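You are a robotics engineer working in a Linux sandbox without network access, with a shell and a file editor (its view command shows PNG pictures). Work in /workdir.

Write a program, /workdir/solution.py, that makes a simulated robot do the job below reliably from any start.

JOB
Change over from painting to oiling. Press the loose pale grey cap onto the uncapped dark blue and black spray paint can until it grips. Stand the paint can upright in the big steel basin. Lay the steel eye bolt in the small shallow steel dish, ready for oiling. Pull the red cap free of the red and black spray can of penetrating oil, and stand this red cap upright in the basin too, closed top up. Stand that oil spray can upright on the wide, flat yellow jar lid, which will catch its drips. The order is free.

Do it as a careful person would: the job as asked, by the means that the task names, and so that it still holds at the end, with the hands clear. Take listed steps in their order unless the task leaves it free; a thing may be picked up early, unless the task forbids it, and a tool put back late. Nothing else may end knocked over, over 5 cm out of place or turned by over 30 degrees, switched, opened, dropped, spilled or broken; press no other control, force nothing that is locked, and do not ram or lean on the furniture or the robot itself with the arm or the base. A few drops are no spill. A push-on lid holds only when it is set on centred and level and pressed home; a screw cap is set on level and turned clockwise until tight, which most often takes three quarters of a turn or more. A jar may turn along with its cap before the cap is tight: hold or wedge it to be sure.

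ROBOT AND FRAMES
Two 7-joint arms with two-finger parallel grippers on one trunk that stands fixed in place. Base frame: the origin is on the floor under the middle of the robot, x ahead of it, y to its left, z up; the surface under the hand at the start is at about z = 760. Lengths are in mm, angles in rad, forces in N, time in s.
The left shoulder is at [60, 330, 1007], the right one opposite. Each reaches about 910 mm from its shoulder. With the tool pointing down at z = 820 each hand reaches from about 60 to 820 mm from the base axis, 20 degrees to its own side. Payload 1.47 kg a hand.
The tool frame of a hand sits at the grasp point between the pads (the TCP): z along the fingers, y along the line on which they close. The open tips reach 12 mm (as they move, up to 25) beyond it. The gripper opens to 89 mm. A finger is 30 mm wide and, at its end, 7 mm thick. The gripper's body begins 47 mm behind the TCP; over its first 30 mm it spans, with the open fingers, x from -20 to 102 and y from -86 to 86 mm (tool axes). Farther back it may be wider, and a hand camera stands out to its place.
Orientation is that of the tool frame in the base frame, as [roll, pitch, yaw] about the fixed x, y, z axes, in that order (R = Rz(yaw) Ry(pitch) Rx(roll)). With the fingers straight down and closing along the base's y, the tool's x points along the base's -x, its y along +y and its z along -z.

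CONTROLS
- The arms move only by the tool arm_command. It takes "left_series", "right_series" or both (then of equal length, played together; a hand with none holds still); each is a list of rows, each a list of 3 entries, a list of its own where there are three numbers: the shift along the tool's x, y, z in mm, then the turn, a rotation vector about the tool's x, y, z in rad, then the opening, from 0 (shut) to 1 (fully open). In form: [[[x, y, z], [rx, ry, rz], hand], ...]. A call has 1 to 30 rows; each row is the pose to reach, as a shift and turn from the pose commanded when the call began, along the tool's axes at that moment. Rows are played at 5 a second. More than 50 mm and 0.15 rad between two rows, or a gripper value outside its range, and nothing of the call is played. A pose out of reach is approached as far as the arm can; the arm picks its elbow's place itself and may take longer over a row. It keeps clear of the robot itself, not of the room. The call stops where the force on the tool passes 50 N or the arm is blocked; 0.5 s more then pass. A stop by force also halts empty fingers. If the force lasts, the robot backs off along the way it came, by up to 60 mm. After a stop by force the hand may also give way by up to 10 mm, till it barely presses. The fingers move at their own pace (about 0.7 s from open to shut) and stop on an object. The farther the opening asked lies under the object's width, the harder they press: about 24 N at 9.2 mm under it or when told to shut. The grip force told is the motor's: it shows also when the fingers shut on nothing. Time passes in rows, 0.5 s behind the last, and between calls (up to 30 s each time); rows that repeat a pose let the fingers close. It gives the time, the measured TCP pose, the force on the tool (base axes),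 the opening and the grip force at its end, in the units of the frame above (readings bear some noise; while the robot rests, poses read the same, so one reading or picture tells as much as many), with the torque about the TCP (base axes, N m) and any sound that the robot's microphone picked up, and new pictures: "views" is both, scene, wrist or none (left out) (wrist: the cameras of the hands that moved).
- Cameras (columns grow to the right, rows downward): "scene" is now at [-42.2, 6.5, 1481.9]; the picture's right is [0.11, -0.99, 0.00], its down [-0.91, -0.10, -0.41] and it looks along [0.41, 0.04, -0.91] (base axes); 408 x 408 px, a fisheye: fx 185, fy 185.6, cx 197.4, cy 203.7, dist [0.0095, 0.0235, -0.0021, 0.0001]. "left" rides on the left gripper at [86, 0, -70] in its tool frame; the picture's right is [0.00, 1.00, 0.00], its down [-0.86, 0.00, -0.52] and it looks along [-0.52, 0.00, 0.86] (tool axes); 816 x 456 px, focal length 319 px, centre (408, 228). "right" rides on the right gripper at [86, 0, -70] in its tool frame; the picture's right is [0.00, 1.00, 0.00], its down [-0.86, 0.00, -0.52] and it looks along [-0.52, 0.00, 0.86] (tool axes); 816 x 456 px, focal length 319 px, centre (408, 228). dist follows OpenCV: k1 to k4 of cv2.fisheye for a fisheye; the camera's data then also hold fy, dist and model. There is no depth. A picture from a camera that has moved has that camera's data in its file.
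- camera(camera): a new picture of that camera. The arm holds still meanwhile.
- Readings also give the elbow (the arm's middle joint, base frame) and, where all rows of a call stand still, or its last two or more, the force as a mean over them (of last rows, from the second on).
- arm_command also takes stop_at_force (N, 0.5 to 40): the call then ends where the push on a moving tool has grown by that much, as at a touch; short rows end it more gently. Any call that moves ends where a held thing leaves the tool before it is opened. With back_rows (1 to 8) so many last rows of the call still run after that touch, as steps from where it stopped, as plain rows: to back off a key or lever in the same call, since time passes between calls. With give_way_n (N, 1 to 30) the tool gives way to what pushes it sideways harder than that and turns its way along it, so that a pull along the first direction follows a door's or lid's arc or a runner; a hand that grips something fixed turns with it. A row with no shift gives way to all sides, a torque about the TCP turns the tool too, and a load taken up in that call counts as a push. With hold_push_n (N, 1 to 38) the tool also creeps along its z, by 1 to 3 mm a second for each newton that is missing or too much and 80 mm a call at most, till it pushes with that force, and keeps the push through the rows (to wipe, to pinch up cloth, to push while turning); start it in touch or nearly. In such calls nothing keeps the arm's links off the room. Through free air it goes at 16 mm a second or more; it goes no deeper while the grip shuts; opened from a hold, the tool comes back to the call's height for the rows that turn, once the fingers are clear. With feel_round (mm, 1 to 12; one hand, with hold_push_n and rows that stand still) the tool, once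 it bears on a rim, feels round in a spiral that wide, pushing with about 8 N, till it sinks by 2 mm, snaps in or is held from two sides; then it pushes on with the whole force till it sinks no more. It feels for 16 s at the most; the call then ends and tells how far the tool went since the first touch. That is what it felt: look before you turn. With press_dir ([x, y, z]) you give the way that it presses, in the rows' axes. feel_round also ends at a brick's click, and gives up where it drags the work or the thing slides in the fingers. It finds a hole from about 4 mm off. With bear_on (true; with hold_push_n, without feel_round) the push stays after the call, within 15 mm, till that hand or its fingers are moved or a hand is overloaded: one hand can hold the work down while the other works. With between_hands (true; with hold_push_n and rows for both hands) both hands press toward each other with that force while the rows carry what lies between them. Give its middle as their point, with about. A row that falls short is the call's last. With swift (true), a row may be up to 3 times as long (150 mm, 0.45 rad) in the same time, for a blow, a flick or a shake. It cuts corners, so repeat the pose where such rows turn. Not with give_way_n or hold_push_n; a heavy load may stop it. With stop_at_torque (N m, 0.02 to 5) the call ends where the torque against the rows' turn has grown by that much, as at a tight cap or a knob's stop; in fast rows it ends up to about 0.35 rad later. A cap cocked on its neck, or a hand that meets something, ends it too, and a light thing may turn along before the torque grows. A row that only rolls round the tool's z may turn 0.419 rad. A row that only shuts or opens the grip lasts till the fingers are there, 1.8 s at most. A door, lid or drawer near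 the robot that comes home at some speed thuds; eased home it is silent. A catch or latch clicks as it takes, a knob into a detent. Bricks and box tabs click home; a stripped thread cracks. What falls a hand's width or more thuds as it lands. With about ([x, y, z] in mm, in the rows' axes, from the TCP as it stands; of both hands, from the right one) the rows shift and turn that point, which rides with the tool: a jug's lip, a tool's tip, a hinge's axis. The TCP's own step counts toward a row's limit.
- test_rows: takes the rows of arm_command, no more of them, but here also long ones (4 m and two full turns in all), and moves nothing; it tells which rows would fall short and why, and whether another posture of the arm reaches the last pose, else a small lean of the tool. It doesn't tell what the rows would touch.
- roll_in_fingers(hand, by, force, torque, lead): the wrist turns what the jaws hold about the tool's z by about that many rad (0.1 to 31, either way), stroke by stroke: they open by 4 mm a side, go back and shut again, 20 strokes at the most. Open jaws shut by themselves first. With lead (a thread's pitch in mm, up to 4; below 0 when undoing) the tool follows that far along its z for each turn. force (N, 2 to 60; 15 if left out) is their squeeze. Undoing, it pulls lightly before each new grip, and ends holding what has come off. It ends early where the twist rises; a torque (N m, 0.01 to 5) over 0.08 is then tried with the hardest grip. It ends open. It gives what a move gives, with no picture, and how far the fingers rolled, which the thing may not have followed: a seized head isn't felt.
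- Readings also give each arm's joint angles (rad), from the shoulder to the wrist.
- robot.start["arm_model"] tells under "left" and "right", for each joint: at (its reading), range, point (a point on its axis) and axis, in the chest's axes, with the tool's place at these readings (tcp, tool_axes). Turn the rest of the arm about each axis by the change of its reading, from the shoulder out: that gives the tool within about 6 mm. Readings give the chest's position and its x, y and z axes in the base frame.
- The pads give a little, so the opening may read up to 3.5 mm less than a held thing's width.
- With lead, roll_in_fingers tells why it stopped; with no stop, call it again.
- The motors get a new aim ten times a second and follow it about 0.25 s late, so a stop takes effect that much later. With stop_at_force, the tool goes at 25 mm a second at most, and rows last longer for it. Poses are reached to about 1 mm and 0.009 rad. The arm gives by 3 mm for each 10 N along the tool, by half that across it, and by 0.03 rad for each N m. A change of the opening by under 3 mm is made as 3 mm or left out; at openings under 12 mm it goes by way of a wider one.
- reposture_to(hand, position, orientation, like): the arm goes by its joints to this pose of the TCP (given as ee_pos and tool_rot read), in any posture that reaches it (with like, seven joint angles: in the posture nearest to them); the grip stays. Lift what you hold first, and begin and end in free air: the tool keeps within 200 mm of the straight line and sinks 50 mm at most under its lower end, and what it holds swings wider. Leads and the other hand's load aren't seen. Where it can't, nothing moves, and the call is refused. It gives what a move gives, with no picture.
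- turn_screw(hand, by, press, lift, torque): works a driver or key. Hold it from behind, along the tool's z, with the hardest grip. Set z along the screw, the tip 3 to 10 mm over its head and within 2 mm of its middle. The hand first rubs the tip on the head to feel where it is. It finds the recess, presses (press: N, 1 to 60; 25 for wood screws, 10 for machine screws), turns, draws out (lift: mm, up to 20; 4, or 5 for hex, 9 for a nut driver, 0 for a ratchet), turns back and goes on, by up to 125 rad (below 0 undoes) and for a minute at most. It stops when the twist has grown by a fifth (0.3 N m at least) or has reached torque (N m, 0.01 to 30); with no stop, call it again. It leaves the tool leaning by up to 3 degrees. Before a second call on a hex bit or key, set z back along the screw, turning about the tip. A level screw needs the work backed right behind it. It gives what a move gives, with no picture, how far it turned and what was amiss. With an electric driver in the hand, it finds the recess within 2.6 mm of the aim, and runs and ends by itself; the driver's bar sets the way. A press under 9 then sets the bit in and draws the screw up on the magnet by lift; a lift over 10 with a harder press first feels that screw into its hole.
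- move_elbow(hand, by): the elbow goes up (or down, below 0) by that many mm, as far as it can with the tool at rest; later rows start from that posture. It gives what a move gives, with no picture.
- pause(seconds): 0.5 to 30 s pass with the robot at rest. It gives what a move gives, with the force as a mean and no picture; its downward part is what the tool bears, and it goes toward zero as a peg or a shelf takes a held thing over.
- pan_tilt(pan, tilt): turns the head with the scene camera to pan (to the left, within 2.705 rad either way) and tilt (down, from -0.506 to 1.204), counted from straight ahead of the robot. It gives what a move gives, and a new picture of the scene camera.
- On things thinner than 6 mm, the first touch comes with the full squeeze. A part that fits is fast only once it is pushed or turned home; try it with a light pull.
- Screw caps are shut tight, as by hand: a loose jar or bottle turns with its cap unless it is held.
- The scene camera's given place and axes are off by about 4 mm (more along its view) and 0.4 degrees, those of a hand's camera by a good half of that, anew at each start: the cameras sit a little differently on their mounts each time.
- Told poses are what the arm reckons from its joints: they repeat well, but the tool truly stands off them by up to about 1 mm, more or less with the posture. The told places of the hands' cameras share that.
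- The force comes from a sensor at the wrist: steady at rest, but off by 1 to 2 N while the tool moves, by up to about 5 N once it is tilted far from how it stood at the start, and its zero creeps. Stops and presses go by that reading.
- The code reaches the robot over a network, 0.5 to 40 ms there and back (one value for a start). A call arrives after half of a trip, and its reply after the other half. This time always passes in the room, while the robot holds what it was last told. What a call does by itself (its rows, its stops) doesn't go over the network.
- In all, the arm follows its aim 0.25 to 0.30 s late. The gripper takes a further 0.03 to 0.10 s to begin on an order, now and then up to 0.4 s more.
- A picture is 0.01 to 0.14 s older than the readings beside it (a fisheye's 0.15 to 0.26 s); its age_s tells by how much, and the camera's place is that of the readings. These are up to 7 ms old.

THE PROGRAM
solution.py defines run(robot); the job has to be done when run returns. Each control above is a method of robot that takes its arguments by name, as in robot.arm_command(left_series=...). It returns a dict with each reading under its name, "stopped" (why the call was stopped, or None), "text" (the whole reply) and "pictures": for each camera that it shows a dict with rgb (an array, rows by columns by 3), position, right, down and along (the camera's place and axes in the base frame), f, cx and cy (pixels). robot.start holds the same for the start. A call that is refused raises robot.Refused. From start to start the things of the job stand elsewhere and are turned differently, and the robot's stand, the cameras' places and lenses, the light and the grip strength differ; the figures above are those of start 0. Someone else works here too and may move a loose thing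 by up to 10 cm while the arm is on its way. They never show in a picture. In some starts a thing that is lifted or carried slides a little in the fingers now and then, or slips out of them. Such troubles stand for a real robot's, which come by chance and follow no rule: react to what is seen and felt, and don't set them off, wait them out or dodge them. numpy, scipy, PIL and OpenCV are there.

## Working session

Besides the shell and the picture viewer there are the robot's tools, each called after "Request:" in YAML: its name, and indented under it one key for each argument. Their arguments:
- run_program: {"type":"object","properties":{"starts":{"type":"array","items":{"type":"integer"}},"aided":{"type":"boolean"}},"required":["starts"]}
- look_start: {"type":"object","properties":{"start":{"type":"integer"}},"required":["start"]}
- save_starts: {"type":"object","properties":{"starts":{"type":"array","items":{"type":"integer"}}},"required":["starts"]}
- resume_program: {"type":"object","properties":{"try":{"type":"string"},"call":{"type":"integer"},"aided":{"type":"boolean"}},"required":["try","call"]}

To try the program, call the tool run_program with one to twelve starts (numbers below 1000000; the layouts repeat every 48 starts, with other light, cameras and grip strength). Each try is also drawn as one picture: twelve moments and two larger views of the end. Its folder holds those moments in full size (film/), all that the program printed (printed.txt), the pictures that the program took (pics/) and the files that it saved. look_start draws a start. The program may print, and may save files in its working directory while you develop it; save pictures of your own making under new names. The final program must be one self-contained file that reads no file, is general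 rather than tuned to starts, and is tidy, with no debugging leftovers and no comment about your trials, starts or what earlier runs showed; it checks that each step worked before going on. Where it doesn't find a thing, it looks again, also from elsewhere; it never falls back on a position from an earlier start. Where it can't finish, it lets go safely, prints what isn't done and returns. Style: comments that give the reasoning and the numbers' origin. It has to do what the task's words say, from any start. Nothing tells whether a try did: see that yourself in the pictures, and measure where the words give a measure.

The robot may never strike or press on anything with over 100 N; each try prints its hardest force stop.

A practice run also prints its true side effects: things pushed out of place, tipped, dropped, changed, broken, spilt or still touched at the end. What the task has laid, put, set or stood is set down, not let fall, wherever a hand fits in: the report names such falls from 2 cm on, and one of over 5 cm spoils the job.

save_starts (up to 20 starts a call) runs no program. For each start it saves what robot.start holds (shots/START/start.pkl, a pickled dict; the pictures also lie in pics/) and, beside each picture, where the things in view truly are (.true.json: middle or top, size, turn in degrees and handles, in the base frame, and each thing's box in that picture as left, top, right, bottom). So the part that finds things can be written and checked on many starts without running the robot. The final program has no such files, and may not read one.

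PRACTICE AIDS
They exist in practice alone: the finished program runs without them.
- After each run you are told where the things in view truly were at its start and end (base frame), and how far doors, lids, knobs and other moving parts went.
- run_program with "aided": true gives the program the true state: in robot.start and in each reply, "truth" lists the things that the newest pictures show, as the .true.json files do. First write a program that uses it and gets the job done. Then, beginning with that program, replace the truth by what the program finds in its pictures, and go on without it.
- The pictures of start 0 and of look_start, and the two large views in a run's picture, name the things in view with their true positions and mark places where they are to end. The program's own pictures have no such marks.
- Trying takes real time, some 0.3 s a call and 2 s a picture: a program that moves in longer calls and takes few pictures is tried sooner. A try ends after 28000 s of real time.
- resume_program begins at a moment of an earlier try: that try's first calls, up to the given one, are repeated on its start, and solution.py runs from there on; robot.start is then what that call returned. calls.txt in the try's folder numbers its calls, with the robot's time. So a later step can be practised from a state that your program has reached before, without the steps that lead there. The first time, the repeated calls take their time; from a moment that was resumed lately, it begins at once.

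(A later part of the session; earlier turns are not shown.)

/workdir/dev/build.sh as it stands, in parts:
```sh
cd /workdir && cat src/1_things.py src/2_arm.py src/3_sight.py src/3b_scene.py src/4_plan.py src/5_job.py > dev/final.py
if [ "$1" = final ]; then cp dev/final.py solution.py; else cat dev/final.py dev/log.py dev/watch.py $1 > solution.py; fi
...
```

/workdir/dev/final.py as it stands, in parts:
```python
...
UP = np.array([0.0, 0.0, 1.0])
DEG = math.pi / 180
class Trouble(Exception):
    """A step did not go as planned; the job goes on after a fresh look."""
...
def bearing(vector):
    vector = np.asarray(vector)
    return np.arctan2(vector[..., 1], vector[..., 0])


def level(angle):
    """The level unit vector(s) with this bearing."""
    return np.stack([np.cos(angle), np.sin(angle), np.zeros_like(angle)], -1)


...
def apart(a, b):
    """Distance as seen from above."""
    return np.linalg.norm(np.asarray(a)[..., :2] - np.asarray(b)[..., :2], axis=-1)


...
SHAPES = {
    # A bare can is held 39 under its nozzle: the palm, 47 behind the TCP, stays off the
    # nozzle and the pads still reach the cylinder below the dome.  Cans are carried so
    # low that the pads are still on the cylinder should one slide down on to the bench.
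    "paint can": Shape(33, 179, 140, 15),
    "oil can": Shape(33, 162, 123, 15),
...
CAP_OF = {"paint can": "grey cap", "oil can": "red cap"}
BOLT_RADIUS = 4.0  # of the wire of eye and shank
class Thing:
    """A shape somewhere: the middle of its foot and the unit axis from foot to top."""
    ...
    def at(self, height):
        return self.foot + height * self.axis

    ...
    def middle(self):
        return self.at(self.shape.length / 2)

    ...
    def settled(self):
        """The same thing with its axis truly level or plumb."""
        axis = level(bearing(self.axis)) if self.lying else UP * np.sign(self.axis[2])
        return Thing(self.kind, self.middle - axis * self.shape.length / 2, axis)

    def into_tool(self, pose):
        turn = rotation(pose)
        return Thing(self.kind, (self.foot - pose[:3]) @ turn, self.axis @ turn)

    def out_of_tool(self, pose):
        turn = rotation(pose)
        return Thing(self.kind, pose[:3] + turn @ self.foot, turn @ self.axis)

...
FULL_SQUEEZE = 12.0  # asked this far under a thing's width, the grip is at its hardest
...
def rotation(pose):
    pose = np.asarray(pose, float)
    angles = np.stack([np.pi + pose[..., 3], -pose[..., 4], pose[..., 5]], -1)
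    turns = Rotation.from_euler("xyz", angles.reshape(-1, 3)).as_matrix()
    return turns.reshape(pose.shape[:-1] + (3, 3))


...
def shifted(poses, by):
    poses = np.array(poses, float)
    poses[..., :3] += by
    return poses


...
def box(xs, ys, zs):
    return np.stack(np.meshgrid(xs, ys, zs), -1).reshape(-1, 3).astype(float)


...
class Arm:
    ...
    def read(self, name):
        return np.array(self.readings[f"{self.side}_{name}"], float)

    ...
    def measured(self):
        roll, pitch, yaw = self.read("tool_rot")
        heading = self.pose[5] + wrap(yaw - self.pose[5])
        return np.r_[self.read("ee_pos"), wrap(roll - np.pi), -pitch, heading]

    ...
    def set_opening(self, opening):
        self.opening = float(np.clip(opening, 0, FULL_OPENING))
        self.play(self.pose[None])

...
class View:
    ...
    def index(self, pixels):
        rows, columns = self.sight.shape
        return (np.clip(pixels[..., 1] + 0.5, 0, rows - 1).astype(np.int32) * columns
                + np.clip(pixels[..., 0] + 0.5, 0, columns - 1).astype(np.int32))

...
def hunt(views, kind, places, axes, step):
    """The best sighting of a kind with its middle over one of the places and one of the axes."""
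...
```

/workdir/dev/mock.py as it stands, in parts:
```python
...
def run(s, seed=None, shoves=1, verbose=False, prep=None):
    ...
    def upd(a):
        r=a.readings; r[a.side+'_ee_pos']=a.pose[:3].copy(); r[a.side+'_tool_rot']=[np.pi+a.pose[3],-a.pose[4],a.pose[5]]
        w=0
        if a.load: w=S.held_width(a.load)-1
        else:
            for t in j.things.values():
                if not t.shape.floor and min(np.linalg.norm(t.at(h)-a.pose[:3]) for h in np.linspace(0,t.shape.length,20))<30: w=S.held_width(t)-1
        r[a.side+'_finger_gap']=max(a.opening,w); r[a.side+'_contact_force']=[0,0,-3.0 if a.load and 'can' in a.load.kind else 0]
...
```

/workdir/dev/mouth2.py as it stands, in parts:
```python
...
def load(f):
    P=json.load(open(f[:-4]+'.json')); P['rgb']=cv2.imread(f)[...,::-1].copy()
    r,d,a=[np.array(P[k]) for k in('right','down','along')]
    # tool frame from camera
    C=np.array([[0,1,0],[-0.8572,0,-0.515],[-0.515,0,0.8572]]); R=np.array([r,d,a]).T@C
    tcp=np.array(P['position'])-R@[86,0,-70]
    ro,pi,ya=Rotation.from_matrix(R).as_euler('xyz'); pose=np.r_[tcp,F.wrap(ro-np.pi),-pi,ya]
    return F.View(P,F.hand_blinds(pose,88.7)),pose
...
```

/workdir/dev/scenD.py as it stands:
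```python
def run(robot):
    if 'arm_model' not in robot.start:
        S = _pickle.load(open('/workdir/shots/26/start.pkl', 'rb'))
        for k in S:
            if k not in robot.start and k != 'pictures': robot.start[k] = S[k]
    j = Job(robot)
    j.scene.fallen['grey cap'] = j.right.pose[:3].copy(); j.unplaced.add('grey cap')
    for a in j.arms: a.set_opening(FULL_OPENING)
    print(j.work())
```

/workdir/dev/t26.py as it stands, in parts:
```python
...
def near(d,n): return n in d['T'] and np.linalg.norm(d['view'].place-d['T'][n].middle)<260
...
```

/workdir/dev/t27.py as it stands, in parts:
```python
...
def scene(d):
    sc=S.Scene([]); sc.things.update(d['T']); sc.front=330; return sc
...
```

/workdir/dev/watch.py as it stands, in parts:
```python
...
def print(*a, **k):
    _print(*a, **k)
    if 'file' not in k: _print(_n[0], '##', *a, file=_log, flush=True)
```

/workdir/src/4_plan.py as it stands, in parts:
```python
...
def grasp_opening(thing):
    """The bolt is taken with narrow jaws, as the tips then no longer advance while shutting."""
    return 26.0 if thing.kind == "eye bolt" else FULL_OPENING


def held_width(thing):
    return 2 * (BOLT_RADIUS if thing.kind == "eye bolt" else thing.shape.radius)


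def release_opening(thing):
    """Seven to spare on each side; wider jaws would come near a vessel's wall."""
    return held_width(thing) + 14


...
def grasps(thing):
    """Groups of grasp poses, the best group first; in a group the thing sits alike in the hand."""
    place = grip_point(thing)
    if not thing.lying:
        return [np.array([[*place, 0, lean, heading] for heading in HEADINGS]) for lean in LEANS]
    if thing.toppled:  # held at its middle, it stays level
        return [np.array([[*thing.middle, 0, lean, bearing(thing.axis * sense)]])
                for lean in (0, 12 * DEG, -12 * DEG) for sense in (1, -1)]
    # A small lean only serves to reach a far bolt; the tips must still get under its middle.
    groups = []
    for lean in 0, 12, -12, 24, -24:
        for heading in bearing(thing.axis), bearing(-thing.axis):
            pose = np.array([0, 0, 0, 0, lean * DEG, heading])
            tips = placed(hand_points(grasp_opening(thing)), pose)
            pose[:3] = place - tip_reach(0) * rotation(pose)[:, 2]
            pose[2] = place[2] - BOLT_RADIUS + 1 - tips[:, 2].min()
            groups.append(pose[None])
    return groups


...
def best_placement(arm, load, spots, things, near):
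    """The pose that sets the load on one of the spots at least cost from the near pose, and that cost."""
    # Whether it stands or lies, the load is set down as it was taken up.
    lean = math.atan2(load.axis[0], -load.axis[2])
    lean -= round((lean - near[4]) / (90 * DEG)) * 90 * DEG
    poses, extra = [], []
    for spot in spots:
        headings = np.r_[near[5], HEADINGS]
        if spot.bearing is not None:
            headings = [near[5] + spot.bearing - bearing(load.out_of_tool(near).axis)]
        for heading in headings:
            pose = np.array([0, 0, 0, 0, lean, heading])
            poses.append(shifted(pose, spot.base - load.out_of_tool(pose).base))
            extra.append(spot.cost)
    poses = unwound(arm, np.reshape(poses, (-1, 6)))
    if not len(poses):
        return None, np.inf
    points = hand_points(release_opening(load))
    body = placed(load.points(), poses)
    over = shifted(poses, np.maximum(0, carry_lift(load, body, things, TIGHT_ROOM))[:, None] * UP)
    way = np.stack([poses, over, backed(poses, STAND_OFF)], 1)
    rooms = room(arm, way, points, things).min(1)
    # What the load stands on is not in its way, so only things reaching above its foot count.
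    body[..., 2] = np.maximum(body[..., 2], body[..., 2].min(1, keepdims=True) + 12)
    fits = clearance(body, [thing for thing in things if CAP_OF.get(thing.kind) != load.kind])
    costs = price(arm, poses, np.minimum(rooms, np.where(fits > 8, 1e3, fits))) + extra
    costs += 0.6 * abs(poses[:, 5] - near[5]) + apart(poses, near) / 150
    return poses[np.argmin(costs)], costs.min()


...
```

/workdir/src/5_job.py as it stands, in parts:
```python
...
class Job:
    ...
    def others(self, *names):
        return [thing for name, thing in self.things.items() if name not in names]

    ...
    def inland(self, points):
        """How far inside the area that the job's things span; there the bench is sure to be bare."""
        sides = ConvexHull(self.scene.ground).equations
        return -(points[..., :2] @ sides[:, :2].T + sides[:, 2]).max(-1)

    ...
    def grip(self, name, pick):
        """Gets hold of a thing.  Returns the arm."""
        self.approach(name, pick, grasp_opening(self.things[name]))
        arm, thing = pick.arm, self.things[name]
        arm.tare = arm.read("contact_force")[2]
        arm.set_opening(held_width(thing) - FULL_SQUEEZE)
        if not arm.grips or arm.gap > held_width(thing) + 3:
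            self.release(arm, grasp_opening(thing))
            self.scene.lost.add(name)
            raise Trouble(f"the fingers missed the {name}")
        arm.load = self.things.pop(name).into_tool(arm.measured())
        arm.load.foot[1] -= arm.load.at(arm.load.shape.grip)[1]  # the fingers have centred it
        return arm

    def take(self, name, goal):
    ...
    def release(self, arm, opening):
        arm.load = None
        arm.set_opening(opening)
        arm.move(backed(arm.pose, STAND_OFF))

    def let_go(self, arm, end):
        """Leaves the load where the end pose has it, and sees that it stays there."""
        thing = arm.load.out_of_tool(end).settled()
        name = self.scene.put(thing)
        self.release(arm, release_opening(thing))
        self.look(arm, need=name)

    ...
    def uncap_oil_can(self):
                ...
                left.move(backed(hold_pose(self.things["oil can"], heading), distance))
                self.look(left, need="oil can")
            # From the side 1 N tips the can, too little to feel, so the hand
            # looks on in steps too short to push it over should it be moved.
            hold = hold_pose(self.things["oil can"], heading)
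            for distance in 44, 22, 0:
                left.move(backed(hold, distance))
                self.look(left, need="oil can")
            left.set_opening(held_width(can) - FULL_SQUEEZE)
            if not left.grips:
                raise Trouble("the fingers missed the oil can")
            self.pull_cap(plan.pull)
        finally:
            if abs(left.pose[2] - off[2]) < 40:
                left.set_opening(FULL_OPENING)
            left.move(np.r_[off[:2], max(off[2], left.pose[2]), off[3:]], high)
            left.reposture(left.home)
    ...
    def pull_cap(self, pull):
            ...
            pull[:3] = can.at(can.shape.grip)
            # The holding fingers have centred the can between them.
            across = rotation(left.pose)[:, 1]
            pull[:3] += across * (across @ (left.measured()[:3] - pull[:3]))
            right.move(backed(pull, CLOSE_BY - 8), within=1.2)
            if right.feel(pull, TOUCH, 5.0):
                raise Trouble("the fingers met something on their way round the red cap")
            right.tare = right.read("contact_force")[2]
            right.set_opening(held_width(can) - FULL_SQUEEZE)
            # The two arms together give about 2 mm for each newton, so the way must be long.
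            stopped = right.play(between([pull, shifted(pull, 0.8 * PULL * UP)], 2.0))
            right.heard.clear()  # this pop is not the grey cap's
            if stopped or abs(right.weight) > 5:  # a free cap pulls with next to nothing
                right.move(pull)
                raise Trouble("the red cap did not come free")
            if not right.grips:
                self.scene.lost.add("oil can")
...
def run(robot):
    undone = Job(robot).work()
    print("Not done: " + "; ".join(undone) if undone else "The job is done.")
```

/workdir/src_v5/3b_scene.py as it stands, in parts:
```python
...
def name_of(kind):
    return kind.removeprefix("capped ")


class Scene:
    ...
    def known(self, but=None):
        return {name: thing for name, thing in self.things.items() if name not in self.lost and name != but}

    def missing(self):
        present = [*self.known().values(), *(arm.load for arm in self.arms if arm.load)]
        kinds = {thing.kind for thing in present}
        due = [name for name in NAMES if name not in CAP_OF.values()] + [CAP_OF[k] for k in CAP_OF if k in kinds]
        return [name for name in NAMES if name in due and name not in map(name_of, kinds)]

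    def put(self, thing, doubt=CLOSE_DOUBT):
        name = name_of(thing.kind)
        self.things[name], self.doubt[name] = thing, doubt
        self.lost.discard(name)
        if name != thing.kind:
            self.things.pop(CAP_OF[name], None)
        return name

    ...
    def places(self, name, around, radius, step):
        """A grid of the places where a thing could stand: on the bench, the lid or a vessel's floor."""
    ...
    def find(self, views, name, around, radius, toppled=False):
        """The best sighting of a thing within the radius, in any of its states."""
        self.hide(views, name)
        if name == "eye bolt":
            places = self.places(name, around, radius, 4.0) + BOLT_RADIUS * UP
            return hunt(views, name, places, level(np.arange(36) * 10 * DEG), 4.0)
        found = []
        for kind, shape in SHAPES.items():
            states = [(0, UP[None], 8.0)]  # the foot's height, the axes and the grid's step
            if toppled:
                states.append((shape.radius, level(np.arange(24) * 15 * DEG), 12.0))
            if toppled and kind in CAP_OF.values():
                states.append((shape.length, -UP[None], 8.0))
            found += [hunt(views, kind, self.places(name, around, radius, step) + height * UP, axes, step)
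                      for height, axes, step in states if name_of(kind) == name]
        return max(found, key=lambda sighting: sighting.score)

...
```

```bash
cd /workdir && awk '/^27[7-9] |^28[0-9] |^29[0-5] /' runs/054_start7/log.txt | cut -c1-230; echo; awk '/^1(3[89]|4[0-9]|5[0-3]) (V|  FIND|##)/' runs/054_start7/log.txt | cut -c1-230
```

```text
277 t448.5 l arm_co 1 _splay<move<approach<grip [535.5 -17.4 848.7] [ -0.  20. -45.] F [-0.1 -0.1  0.4] gap 88.7 0.1 -  
278 t448.5 l camera 0 look<_wlook<look<approach<grip [535.5 -17.4 848.7] [ -0.  20. -45.] F [-0.1 -0.1  0.4] gap 88.7 0.1 -  
278 V077 cpu0.2 paint=0.48/0.3 grey =0.66/1.0 eye b=0.57/0.9 | ERR eye bolt:2 grey cap:3 
279 t449.4 l arm_co 1 _splay<move<approach<grip [535.6 -18.8 840.2] [ -0.  20. -45.] F [0.3 0.1 0.5] gap 88.7 0.1 -  
280 t452.2 l arm_co 11 _splay<feel<approach<grip [548.1 -31.2 791.7] [ -0.  20. -45.] F [0.1 0.4 0.7] gap 88.7 0.1 -  
281 t452.2 l camera 0 look<_wlook<look<approach<grip [548.1 -31.2 791.7] [ -0.  20. -45.] F [0.1 0.4 0.7] gap 88.7 0.1 -  
281 V078 cpu0.1 paint=0.46/0.2 grey =0.71/1.0 | ERR grey cap:2 
282 t453.5 l arm_co 1 _splay<set_opening<grip<take [548.1 -31.1 791.9] [ -0.  20. -45.] F [0.1 0.5 0.8] gap 65.7 21.7 -  
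283 t454.6 l arm_co 3 _splay<move<take<cap_paint_can [548.1 -30.9 833.6] [ -0.  20. -45.] F [0.  0.  0.6] gap 65.7 21.4 grey cap  
284 t457.8 l arm_co 22 _splay<move<carry<bring [ 569.2  -19.  1019.3] [  0.  20. -40.] F [0.1 0.1 0.1] gap 53.9 0.1 grey cap ['heard: thud'] stopped in row 13 (left hand): the held thing left the tool; the commanded pose is now th
284 ##   the grey cap slipped from the fingers
285 t458.8 l arm_co 1 _splay<set_opening<attempt<perform [ 569.2  -19.  1019.2] [  0.  20. -40.] F [0.1 0.1 0.5] gap 88.7 0.0 -  
286 t461.3 l pause 0 attempt<perform<work<run<<module> [ 569.2  -19.  1019.2] [  0.  20. -40.] F [-0.1  0.1  0.5] gap 88.7 0.1 -  
287 t463.4 l arm_co 8 _splay<move<travel<survey [ 500.1  220.4 1140. ] [-0. 35.  0.] F [-0.1  0.   0.5] gap 88.7 0.0 -  
288 t463.4 l camera 0 look<_wlook<survey<attempt<work [ 500.1  220.4 1140. ] [-0. 35.  0.] F [-0.1  0.   0.5] gap 88.7 0.0 -  
288 V079 cpu0.2 basin=0.73/0.4 dish=0.48/0.9 yello=0.66/0.8 oil c=0.54/1.0 paint=0.52/1.0 red c=0.66/0.7 eye b=0.64/1.0 | ERR basin:3 dish:4 yellow lid:2 eye bolt:2 red cap:2 oil can:2 paint can:1 
289 t464.4 l arm_co 1 _splay<move<park<travel [ 499.9  220.4 1140.5] [ 0. 30. -0.] F [0.4 0.2 0.6] gap 88.7 0.0 -  
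290 t466.2 l repost 0 reposture<park<travel<survey<attempt [ 419.3  520.1 1140.6] [-0. 30.  0.] F [-0.1  0.1  0.8] gap 88.7 0.0 -  
291 t469.2 r arm_co 8 _splay<move<travel<survey [ 499.2 -220.  1141.5] [ 0. 35. -0.] F [0.9 0.1 0.2] gap 88.7 0.1 -  
292 t469.2 r camera 0 look<_wlook<survey<attempt<work [ 499.2 -220.  1141.5] [ 0. 35. -0.] F [0.9 0.1 0.2] gap 88.7 0.1 -  
292 V080 cpu0.2 basin=0.84/0.9 dish=0.45/0.5 yello=0.69/0.8 oil c=0.53/0.4 paint=0.51/1.0 red c=0.66/1.0 eye b=0.63/1.0 | ERR basin:3 dish:4 yellow lid:2 eye bolt:2 red cap:2 oil can:2 paint can:1 
292   FIND grey cap 300.0 2 ('grey cap', array([ 528.9, -246.7,  793. ]), array([0.3, 1. , 0. ])) 0.49 cpu0.9
292 ## Next: stand the grey cap up again
292 ##   no hand can do that with the grey cap
292 ## Next: lay the eye bolt in the dish
293 t477.5 r arm_co 1 _splay<move<park<travel [ 498.9 -220.2 1141.4] [-0. 31.  0.] F [ 1.   0.1 -0.7] gap 88.7 0.1 -  
294 t479.8 r repost 0 reposture<park<travel<approach<grip [ 419.9 -519.5 1140. ] [ 0. 30. -0.] F [ 0.6  0.5 -0.3] gap 88.7 0.0 -  
295 t484.2 l arm_co 15 _splay<move<travel<approach [509.9 127.1 997.3] [  0.   0. -80.] F [-0.1  0.2  0.8] gap 88.7 0.0 -  

140 V037 cpu0.2 dish=0.50/0.2 yello=0.63/0.5 oil c=0.43/0.8 paint=0.43/1.0 eye b=0.43/1.0 | ERR yellow lid:2 paint can:1 eye bolt:2 oil can:1 
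140 ## Next: stand the oil can on the yellow lid
144 V038 cpu0.2 dish=0.55/0.6 yello=0.57/0.8 oil c=0.58/1.0 grey =0.54/0.5 eye b=0.49/0.4 | ERR dish:3 yellow lid:1 grey cap:1 eye bolt:2 oil can:1 
146 V039 cpu0.1 dish=0.51/0.6 yello=0.58/0.7 oil c=0.56/1.0 grey =0.30/0.2 | ERR dish:2 yellow lid:1 oil can:2 
149   FIND oil can 130.0 1 ('capped oil can', array([697.6, 261.2, 776. ]), array([0., 0., 1.])) 0.40 cpu0.1
149 V040 cpu0.3 yello=0.57/0.7 oil c=0.30/1.0 | ERR yellow lid:2 oil can:90 
150 ##   the oil can has moved
150 ## Next: pull the red cap off the oil can
153   FIND oil can 130.0 1 ('oil can', array([608.6, 264.2, 760. ]), array([0., 0., 1.])) 0.35 cpu0.1
153 V041 cpu0.4 dish=0.47/0.8 yello=0.66/0.6 oil c=0.01/1.0 grey =0.67/1.0 eye b=0.06/0.4 | ERR dish:2 yellow lid:3 grey cap:1 oil can:1 
153 ##   the oil can has moved
```

View /workdir/runs/054_start7/film.png

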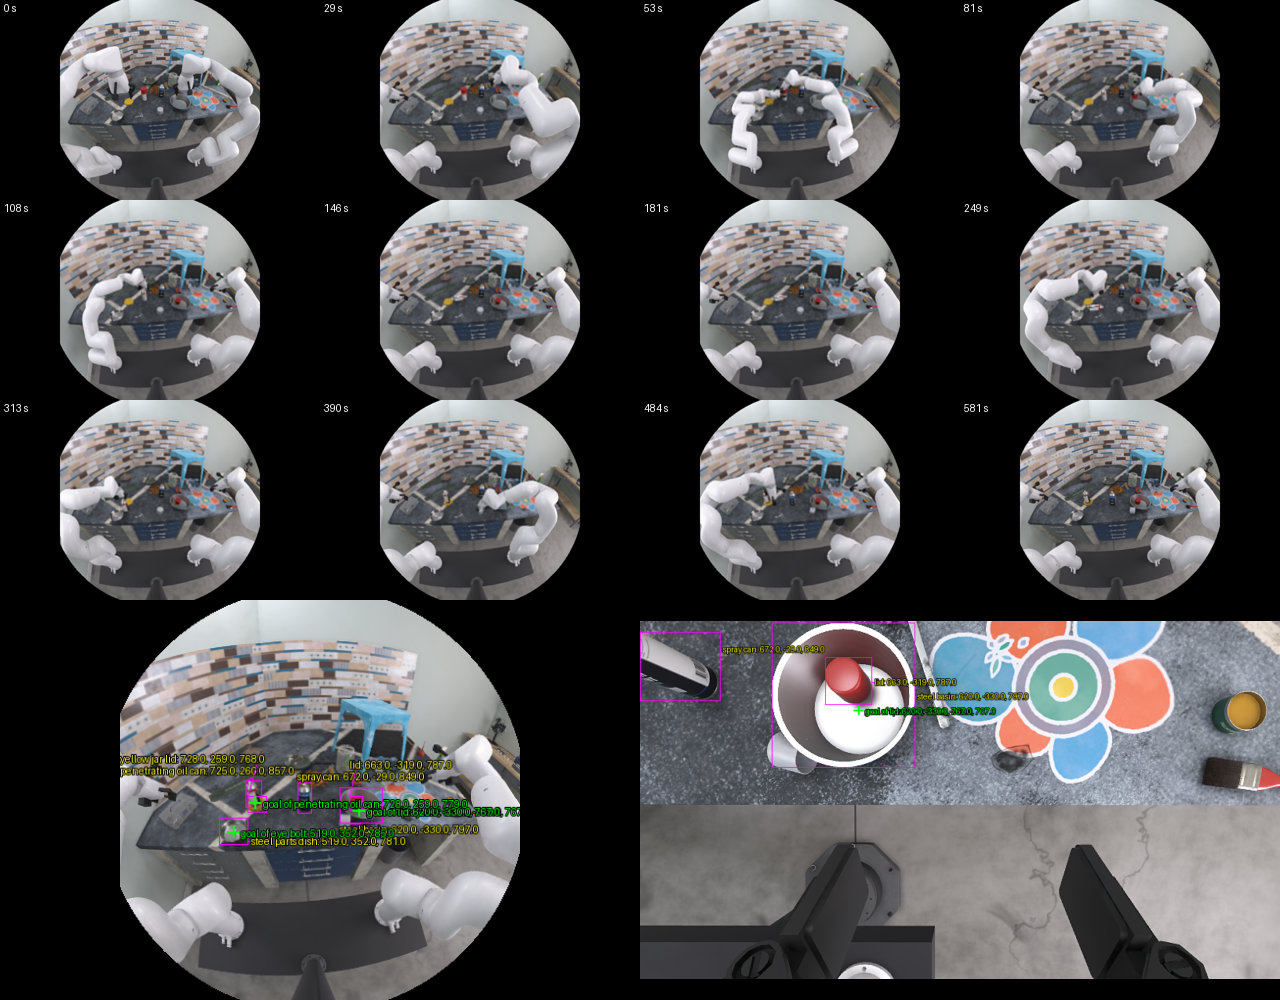

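```bash
cd /workdir && for f in $(grep -l "cap slipped" runs/*/printed.txt); do echo "== $f: $(grep -A7 -m1 'cap slipped' $f | cut -c1-45 | tr '\n' '|')"; done; cat dev/scenA.py | head -30
```

```text
== runs/017_start32/printed.txt:   the grey cap slipped from the fingers|Next: press the grey cap home|Next: stand the paint can in the basin|Next: stand the paint can in the basin|  there is no place for the capped paint can|Next: lay the eye bolt in the dish|Next: stand the paint can in the basin|Next: stand the paint can in the basin|
== runs/019_start22/printed.txt:   the red cap slipped from the fingers|Next: stand the red cap in the basin|Next: stand the oil can on the yellow lid|Next: set the grey cap on the paint can|Next: stand the paint can in the basin|Next: lay the eye bolt in the dish|The job is done.|
== runs/024_start36/printed.txt:   the grey cap slipped from the fingers|Next: stand the grey cap up again|Next: set the grey cap on the paint can|  the cap did not go over the paint can's dom|Next: set the grey cap on the paint can|  the cap did not go over the paint can's dom|Next: set the grey cap on the paint can|  the cap did not go over the paint can's dom|
== runs/028_start36/printed.txt:   the grey cap slipped from the fingers|Next: stand the grey cap up again|  the grey cap is not where it was|Next: stand the grey cap up again|  the grey cap is not where it was|Next: stand the grey cap up again|  the grey cap is not where it was|Next: stand the grey cap up again|
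== runs/038_start102/printed.txt:   the grey cap slipped from the fingers|Next: set the grey cap on the paint can|Next: stand the paint can in the basin|Next: lay the eye bolt in the dish|The job is done.|
== runs/044_start1034/printed.txt:   the grey cap slipped from the fingers|Next: stand the grey cap up again|  the grey cap has moved|Next: set the grey cap on the paint can|  the grey cap has moved|Next: stand the grey cap up again|  the grey cap has moved|Next: set the grey cap on the paint can|
== runs/046_start1034/printed.txt:   the grey cap slipped from the fingers|Next: set the grey cap on the paint can|Next: stand the paint can in the basin|[]|
== runs/054_start7/printed.txt:   the grey cap slipped from the fingers|Next: stand the grey cap up again|  no hand can do that with the grey cap|Next: lay the eye bolt in the dish|  the fingers missed the eye bolt|Next: lay the eye bolt in the dish|Next: stand the grey cap up again|  no hand can do that with the grey cap|
def run(robot):
    j = Job(robot); j.begin()
    for _ in range(3):
        if 'red cap' not in j.things: j.attempt(j.uncap_oil_can); j.attempt(j.empty_hands)
    j.attempt(lambda: j.put_in_middle("oil can", "yellow lid"))
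    j.attempt(lambda: j.bring_nearer('red cap'))
    _until(j, 'red cap', _UD); _until(j, 'grey cap', _UD)
    _forget(j, 'red cap', 'grey cap')
    print('UNDONE', j.work())
```

```bash
cd /workdir && python - <<'EOF'
def sub(path, old, new):
    s=open(path).read()
    assert s.count(old)==1, (path, old, s.count(old))
    open(path,'w').write(s.replace(old,new))
P='src/4_plan.py'
sub(P,'''def held_width(thing):
    return 2 * (BOLT_RADIUS if thing.kind == "eye bolt" else thing.shape.radius)


def release_opening(thing):
    """Seven to spare on each side; wider jaws would come near a vessel's wall."""
    return held_width(thing) + 14
''','''def by_its_ends(load):
    return abs(load.axis[1]) > 0.7


def held_width(load):
    if by_its_ends(load):
        return load.shape.length
    return 2 * (BOLT_RADIUS if load.kind == "eye bolt" else load.shape.radius)


def release_opening(load):
    """Seven to spare on each side; wider jaws would come near a vessel's wall."""
    return held_width(load) + 14
''')
sub(P,'''        return [np.array([[*thing.middle, 0, lean, bearing(thing.axis * sense)]])
                for lean in (0, 12 * DEG, -12 * DEG) for sense in (1, -1)]
''','''        groups = [np.array([[*thing.middle, 0, lean * DEG, bearing(thing.axis * sense)]])
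                  for lean in (0, 12, -12) for sense in (1, -1)]
        if thing.kind in CAP_OF.values():
            # A cap that has rolled against something can only be taken by its ends.  Set off
            # from the axis like this, a pad of 30 by 37 bears on the rim from corner to corner.
            ends = box([0], [0], [0, 15, 30, 45]) * DEG
            ends = np.array([[*thing.middle, 0, lean * DEG, bearing(thing.axis) + turn * DEG]
                             for lean in (15, 30, 45) for turn in (90, -90)])
            groups += list(shifted(ends, rotation(ends) @ [-17.7, 0, -19])[:, None])
        return groups
'''.replace('''            ends = box([0], [0], [0, 15, 30, 45]) * DEG
''',''))
sub(P,'''    lean = math.atan2(load.axis[0], -load.axis[2])
''','''    lean = near[4] if by_its_ends(load) else math.atan2(load.axis[0], -load.axis[2])
''')
J='src/5_job.py'
sub(J,'''        arm, thing = pick.arm, self.things[name]
        arm.tare = arm.read("contact_force")[2]
        arm.set_opening(held_width(thing) - FULL_SQUEEZE)
        if not arm.grips or arm.gap > held_width(thing) + 3:
            self.release(arm, grasp_opening(thing))
            self.scene.lost.add(name)
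            raise Trouble(f"the fingers missed the {name}")
        arm.load = self.things.pop(name).into_tool(arm.measured())
        arm.load.foot[1] -= arm.load.at(arm.load.shape.grip)[1]  # the fingers have centred it
''','''        arm, thing = pick.arm, self.things[name]
        width = held_width(thing.into_tool(arm.pose))
        arm.tare = arm.read("contact_force")[2]
        arm.set_opening(width - FULL_SQUEEZE)
        if not arm.grips or arm.gap > width + 3:
            self.release(arm, grasp_opening(thing))
            self.scene.lost.add(name)
            raise Trouble(f"the fingers missed the {name}")
        arm.load = self.things.pop(name).into_tool(arm.measured())
        arm.load.foot[1] -= arm.load.middle[1]  # the fingers have centred it
''')
sub(J,'''        thing = arm.load.out_of_tool(end).settled()
        name = self.scene.put(thing)
        self.release(arm, release_opening(thing))
''','''        name = self.scene.put(arm.load.out_of_tool(end).settled())
        self.release(arm, release_opening(arm.load))
''')
sub(J,"left.set_opening(held_width(can) - FULL_SQUEEZE)","left.set_opening(2 * can.shape.radius - FULL_SQUEEZE)")
sub(J,"right.set_opening(held_width(can) - FULL_SQUEEZE)","right.set_opening(2 * can.shape.radius - FULL_SQUEEZE)")
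S='src/3b_scene.py'
sub(S,'''        found = []
        for kind, shape in SHAPES.items():
            states =''','''        found = []
        for kind in [name] if CAP_OF.get(name, name) in self.present() else [name, f"capped {name}"]:
            shape = SHAPES[kind]
            states =''') if False else None
s=open(S).read()
old=s[s.index("        found = []\n        for kind, shape in SHAPES.items():"):s.index("        return max(found, key")]
new='''        kinds, found = [name], []
        if name in CAP_OF and CAP_OF[name] not in self.present():  # its cap may be on it
            kinds.append(f"capped {name}")
        for kind in kinds:
            states = [(0, UP[None], 8.0)]  # the foot's height, the axes and the grid's step
            if toppled:
                states.append((SHAPES[kind].radius, level(np.arange(24) * 15 * DEG), 12.0))
            if toppled and kind in CAP_OF.values():
                states.append((SHAPES[kind].length, -UP[None], 8.0))
            found += [hunt(views, kind, self.places(name, around, radius, step) + height * UP, axes, step)
                      for height, axes, step in states]
'''
s=s.replace(old,new)
s=s.replace('''    def missing(self):
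        present = [*self.known().values(), *(arm.load for arm in self.arms if arm.load)]
        kinds = {thing.kind for thing in present}
''','''    def present(self):
        """The kinds of the things that are known or held."""
        return {thing.kind for thing in [*self.known().values(), *(arm.load for arm in self.arms if arm.load)]}

    def missing(self):
        kinds = self.present()
''')
open(S,'w').write(s)
p='dev/mock.py'; s=open(p).read()
s=s.replace("w=S.held_width(t)-1","w=S.held_width(t.into_tool(a.pose))-1").replace("for h in np.linspace(0,t.shape.length,20))<30","for h in np.linspace(0,t.shape.length,20))<32")
open(p,'w').write(s)
EOF
cat > dev/mockcap.py <<'EOF'
"""Grey cap lying against another thing."""
from mock import *
from collections import Counter
def case(a):
    s,k=a
    def prep(j,rng):
        lid=j.things['yellow lid']; b=j.things['basin']
        j.things['oil can']=S.Thing('oil can',lid.at(16)); j.things['red cap']=S.Thing('red cap',b.at(5)-[0,39,0])
        for _ in range(5000):
            o=j.things[['dish','basin','yellow lid','paint can'][k%4]]; d=[104,123,85,67][k%4]
            a=S.bearing(j.things['paint can'].foot-o.foot)+rng.uniform(-1,1) if k%4<3 else rng.uniform(0,6.3)
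            ax=S.level(a+rng.choice([-1,1])*np.pi/2+rng.uniform(-.3,.3))
            t=S.Thing('grey cap',o.foot*[1,1,0]+793*S.UP+S.level(a)*d-25.5*ax,ax)
            if min(S.apart(t.middle,x.foot)-x.shape.radius for x in j.others('grey cap',S.name_of(o.kind),'red cap','oil can') )>45 and j.inland(t.middle)>0: break
        j.things['grey cap']=t
    try: u,t,n,j=run(s,k,0,prep=prep)
    except Exception as e:
        import traceback; return a,['CRASH '+traceback.format_exc()[-400:]],'',[]
    return a,u,t,n
if __name__=='__main__':
    from multiprocessing import Pool
    C=Counter()
    with Pool(2) as P:
        for a,u,t,n in P.imap(case,[(s,k) for k in range(int(sys.argv[1]),int(sys.argv[2])) for s in range(0,48,4)]):
            n=[x for x in n if 'begin' not in x]
            C[a[1]%4,t.count('no hand')>0,bool(u)]+=1
            if u or n: print(a,u[:1],n)
    for k in sorted(C): print('beside,nohand,undone',k,C[k])
EOF
sed -i "s/shots\/26\//shots\/7\//" dev/scenD.py; cat dev/scenD.py; sh dev/build.sh dev/scenD.py; cd dev; time timeout 560 python mockcap.py 0 4
```

```text
def run(robot):
    if 'arm_model' not in robot.start:
        S = _pickle.load(open('/workdir/shots/7/start.pkl', 'rb'))
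        for k in S:
            if k not in robot.start and k != 'pictures': robot.start[k] = S[k]
    j = Job(robot)
    j.scene.fallen['grey cap'] = j.right.pose[:3].copy(); j.unplaced.add('grey cap')
    for a in j.arms: a.set_opening(FULL_OPENING)
    print(j.work())
(0, 0) [] ['touch:l:move<take<transfer:dish']
(4, 0) [] ['touch:l:move<take<transfer:dish']
(8, 0) [] ['touch:l:move<take<transfer:dish']
(12, 0) [] ['touch:l:move<take<transfer:dish', 'unreach:l:move<travel<approach']
(16, 0) [] ['touch:l:move<take<transfer:dish']
(20, 0) ['stand the grey cap up again'] []
(24, 0) [] ['touch:l:move<take<transfer:dish']
(28, 0) [] ['touch:l:move<take<transfer:dish']
(32, 0) [] ['touch:r:move<take<transfer:dish']
(36, 0) [] ['touch:l:move<take<transfer:dish']
(40, 0) [] ['touch:r:move<take<transfer:dish']
(44, 0) [] ['touch:l:move<take<transfer:dish']
(0, 1) [] ['touch:l:move<carry<bring:basin', 'touch:l:move<take<transfer:basin', 'unreach:r:move<approach<grip']
(4, 1) [] ['touch:l:move<carry<bring:basin', 'touch:l:move<take<transfer:basin']
(8, 1) ['stand the grey cap up again'] []
(12, 1) [] ['touch:l:move<carry<bring:basin', 'touch:l:move<take<transfer:basin', 'unreach:l:move<travel<approach']
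(16, 1) [] ['touch:l:move<carry<bring:basin', 'touch:l:move<take<transfer:basin']
(20, 1) ['stand the grey cap up again'] []
(24, 1) ['stand the grey cap up again'] []
(28, 1) ['stand the grey cap up again'] []
(32, 1) [] ['touch:r:move<carry<bring:basin', 'touch:r:move<take<transfer:basin']
(36, 1) [] ['touch:l:move<carry<bring:basin', 'touch:l:move<take<transfer:basin']
(40, 1) [] ['touch:l:move<carry<bring:basin', 'touch:l:move<take<transfer:basin']
(44, 1) [] ['touch:r:move<carry<bring:basin', 'touch:r:move<take<transfer:basin']
(0, 2) [] ['unreach:l:move<approach<grip', 'unreach:l:move<travel<approach']
(20, 2) ['stand the grey cap up again'] []
(44, 2) ['stand the grey cap up again'] []
(0, 3) [] ['touch:l:move<carry<bring:paint can', 'touch:l:move<take<transfer:paint can']
(12, 3) [] ['touch:r:move<carry<bring:paint can', 'touch:r:move<take<transfer:paint can']
(16, 3) [] ['touch:l:carry<bring<set_down:grey cap', 'touch:l:move<take<transfer:grey cap']
(20, 3) [] ['touch:l:carry<bring<set_down:grey cap', 'touch:l:move<take<transfer:grey cap']
(24, 3) ['stand the grey cap up again'] ['touch:r:carry<bring<set_down:grey cap', 'touch:r:move<take<transfer:grey cap']
(32, 3) [] ['touch:r:carry<bring<set_down:grey cap', 'touch:r:move<take<transfer:grey cap']
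(36, 3) [] ['touch:l:carry<bring<set_down:grey cap', 'touch:l:move<take<transfer:grey cap', 'unreach:l:move<lower<set_down']
(40, 3) [] ['touch:l:carry<bring<set_down:grey cap', 'touch:l:move<take<transfer:grey cap']
(44, 3) [] ['touch:l:carry<bring<set_down:grey cap', 'touch:l:move<take<transfer:grey cap']
beside,nohand,undone (0, False, False) 10
beside,nohand,undone (0, True, False) 1
beside,nohand,undone (0, True, True) 1
beside,nohand,undone (1, False, False) 7
beside,nohand,undone (1, True, False) 1
beside,nohand,undone (1, True, True) 4
beside,nohand,undone (2, False, False) 7
beside,nohand,undone (2, True, False) 3
beside,nohand,undone (2, True, True) 2
beside,nohand,undone (3, False, False) 5
beside,nohand,undone (3, True, False) 6
beside,nohand,undone (3, True, True) 1
real	8m59.892s
user	17m49.127s
sys	0m1.141s
```

Request:
resume_program:
  try: "054_start7"
  call: 286
  aided: true

```text
start 7: the program ran to its end; ended at 729 s after 127 calls; force stops 0; side effects: none; picture: runs/055_start7/film.png
truly, at the start (base frame, mm): spray can middle [789.0, -145.0, 849.0], turned -100.0 degrees; steel basin middle [620.0, -330.0, 797.0], turned -90.0 degrees; eye bolt middle [513.0, 119.0, 764.0], turned 101.0 degrees; steel parts dish middle [519.0, 352.0, 781.0], turned -113.0 degrees; penetrating oil can middle [750.0, 57.0, 841.0], turned 30.0 degrees; lid middle [750.0, 57.0, 913.0], turned 30.0 degrees; yellow jar lid middle [730.0, 250.0, 768.0], turned -90.0 degrees; lid middle [550.0, -100.0, 786.0], turned -90.0 degrees
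truly, at the end (base frame, mm): spray can middle [672.0, -29.0, 849.0], turned -100.0 degrees; steel basin middle [620.0, -330.0, 797.0], turned -90.0 degrees; eye bolt middle [521.0, 352.0, 778.0], turned 180.0 degrees; steel parts dish middle [519.0, 352.0, 781.0], turned -113.0 degrees; penetrating oil can middle [725.0, 260.0, 857.0], turned 25.0 degrees; lid middle [663.0, -319.0, 787.0], turned -17.0 degrees; yellow jar lid middle [728.0, 259.0, 768.0], turned -89.0 degrees
truly, parts that move: top middle drawer unit drawer slides from 0 (shut) to 455 (open) mm: 0 at the start, 0 to 0 on the way, 0 at the end; green motor shaft turns from 0 (shut) to 360 (open) degrees: -0 at the start, -0 to -0 on the way, -0 at the end; second middle drawer unit drawer slides from 0 (shut) to 455 (open) mm: 0 at the start, 0 to 0 on the way, 0 at the end; blue pliers handle turns from 0 (shut) to 32 (open) degrees: 0 at the start, 0 to 0 on the way, 0 at the end; red pliers handle turns from 0 (shut) to 32 (open) degrees: -0 at the start, -0 to -0 on the way, -0 at the end; parts case latch turns from 0 (shut) to 90 (open) degrees: -0 at the start, -0 to -0 on the way, -0 at the end; third middle drawer unit drawer slides from 0 (shut) to 455 (open) mm: 0 at the start, 0 to 0 on the way, 0 at the end; top left drawer unit drawer slides from 0 (shut) to 455 (open) mm: 0 at the start, 0 to 0 on the way, 0 at the end
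Next: lay the eye bolt in the dish
  the fingers missed the eye bolt
Next: stand the grey cap up again
  the grey cap is not where it was
Next: stand the grey cap up again
  no hand can do that with the grey cap
Next: lay the eye bolt in the dish
Next: stand the grey cap up again
  no hand can do that with the grey cap
  no hand can do that with the grey cap
Next: stand the grey cap up again
  no hand can do that with the grey cap
  no hand can do that with the grey cap
Next: stand the grey cap up again
  no hand can do that with the grey cap
  no hand can do that with the grey cap
Next: stand the grey cap up again
  no hand can do that with the grey cap
  no hand can do that with the grey cap
Next: stand the grey cap up again
  no hand can do that with the grey cap
  no hand can do that with the grey cap
Next: stand the grey cap up again
  no hand can do that with the grey cap
  no hand can do that with the grey cap
['stand the grey cap up again', 'set the grey cap on the paint can', 'press the grey cap home', 'stand the paint can in the basin']
```

```bash
cd /workdir; ls; ls src dev; wc -l src/*.py; ls runs | tail -5
```

```text
dev
pics
runs
shots
solution.py
src
src_v1
src_v2
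src_v3
src_v4
src_v5
start0
dev:
C.pkl
base.py
boltdbg.py
boltgroups.py
build.sh
build_aided.sh
calib.py
cam.py
cpdbg.py
fake.py
final.py
final_v4.py
final_v5.py
kin.py
lg.sh
lidtrack.py
log.py
m.png
m1.png
m1034.png
m2.png
mock.out
mock.py
mock2.out
mock2.py
mockbolt.py
mockcap.py
mont.py
mouth2.py
mouth3.pkl
mouth3.py
mp.py
pp.sh
probe.py
scen.py
scen2.py
scen3.py
scenA.py
scenB.py
scenC.py
scenD.py
scenR.py
scenR2.py
scenS.py
slide.py
t1.py
t10.py
t11.py
t12.py
t13.py
t14.py
t15.py
t16.py
t17.py
t18.py
t19.py
t2.py
t20.py
t21.py
t22.py
t23.py
t24.py
t25.py
t26.py
t27.py
t3.py
t30.py
t31.py
t32.py
t33.py
t34.py
t35.pkl
t35.py
t4.py
t5.py
t6.py
t7.py
t8.py
t9.py
tr.py
truth_scene.py
unused.py
v2.py
vis.py
watch.py
x.py

src:
1_things.py
2_arm.py
3_sight.py
3b_scene.py
4_plan.py
5_job.py
  201 src/1_things.py
  260 src/2_arm.py
  335 src/3_sight.py
  149 src/3b_scene.py
  322 src/4_plan.py
  566 src/5_job.py
 1833 total
053_start3
054_start12
054_start30
054_start7
055_start7
```

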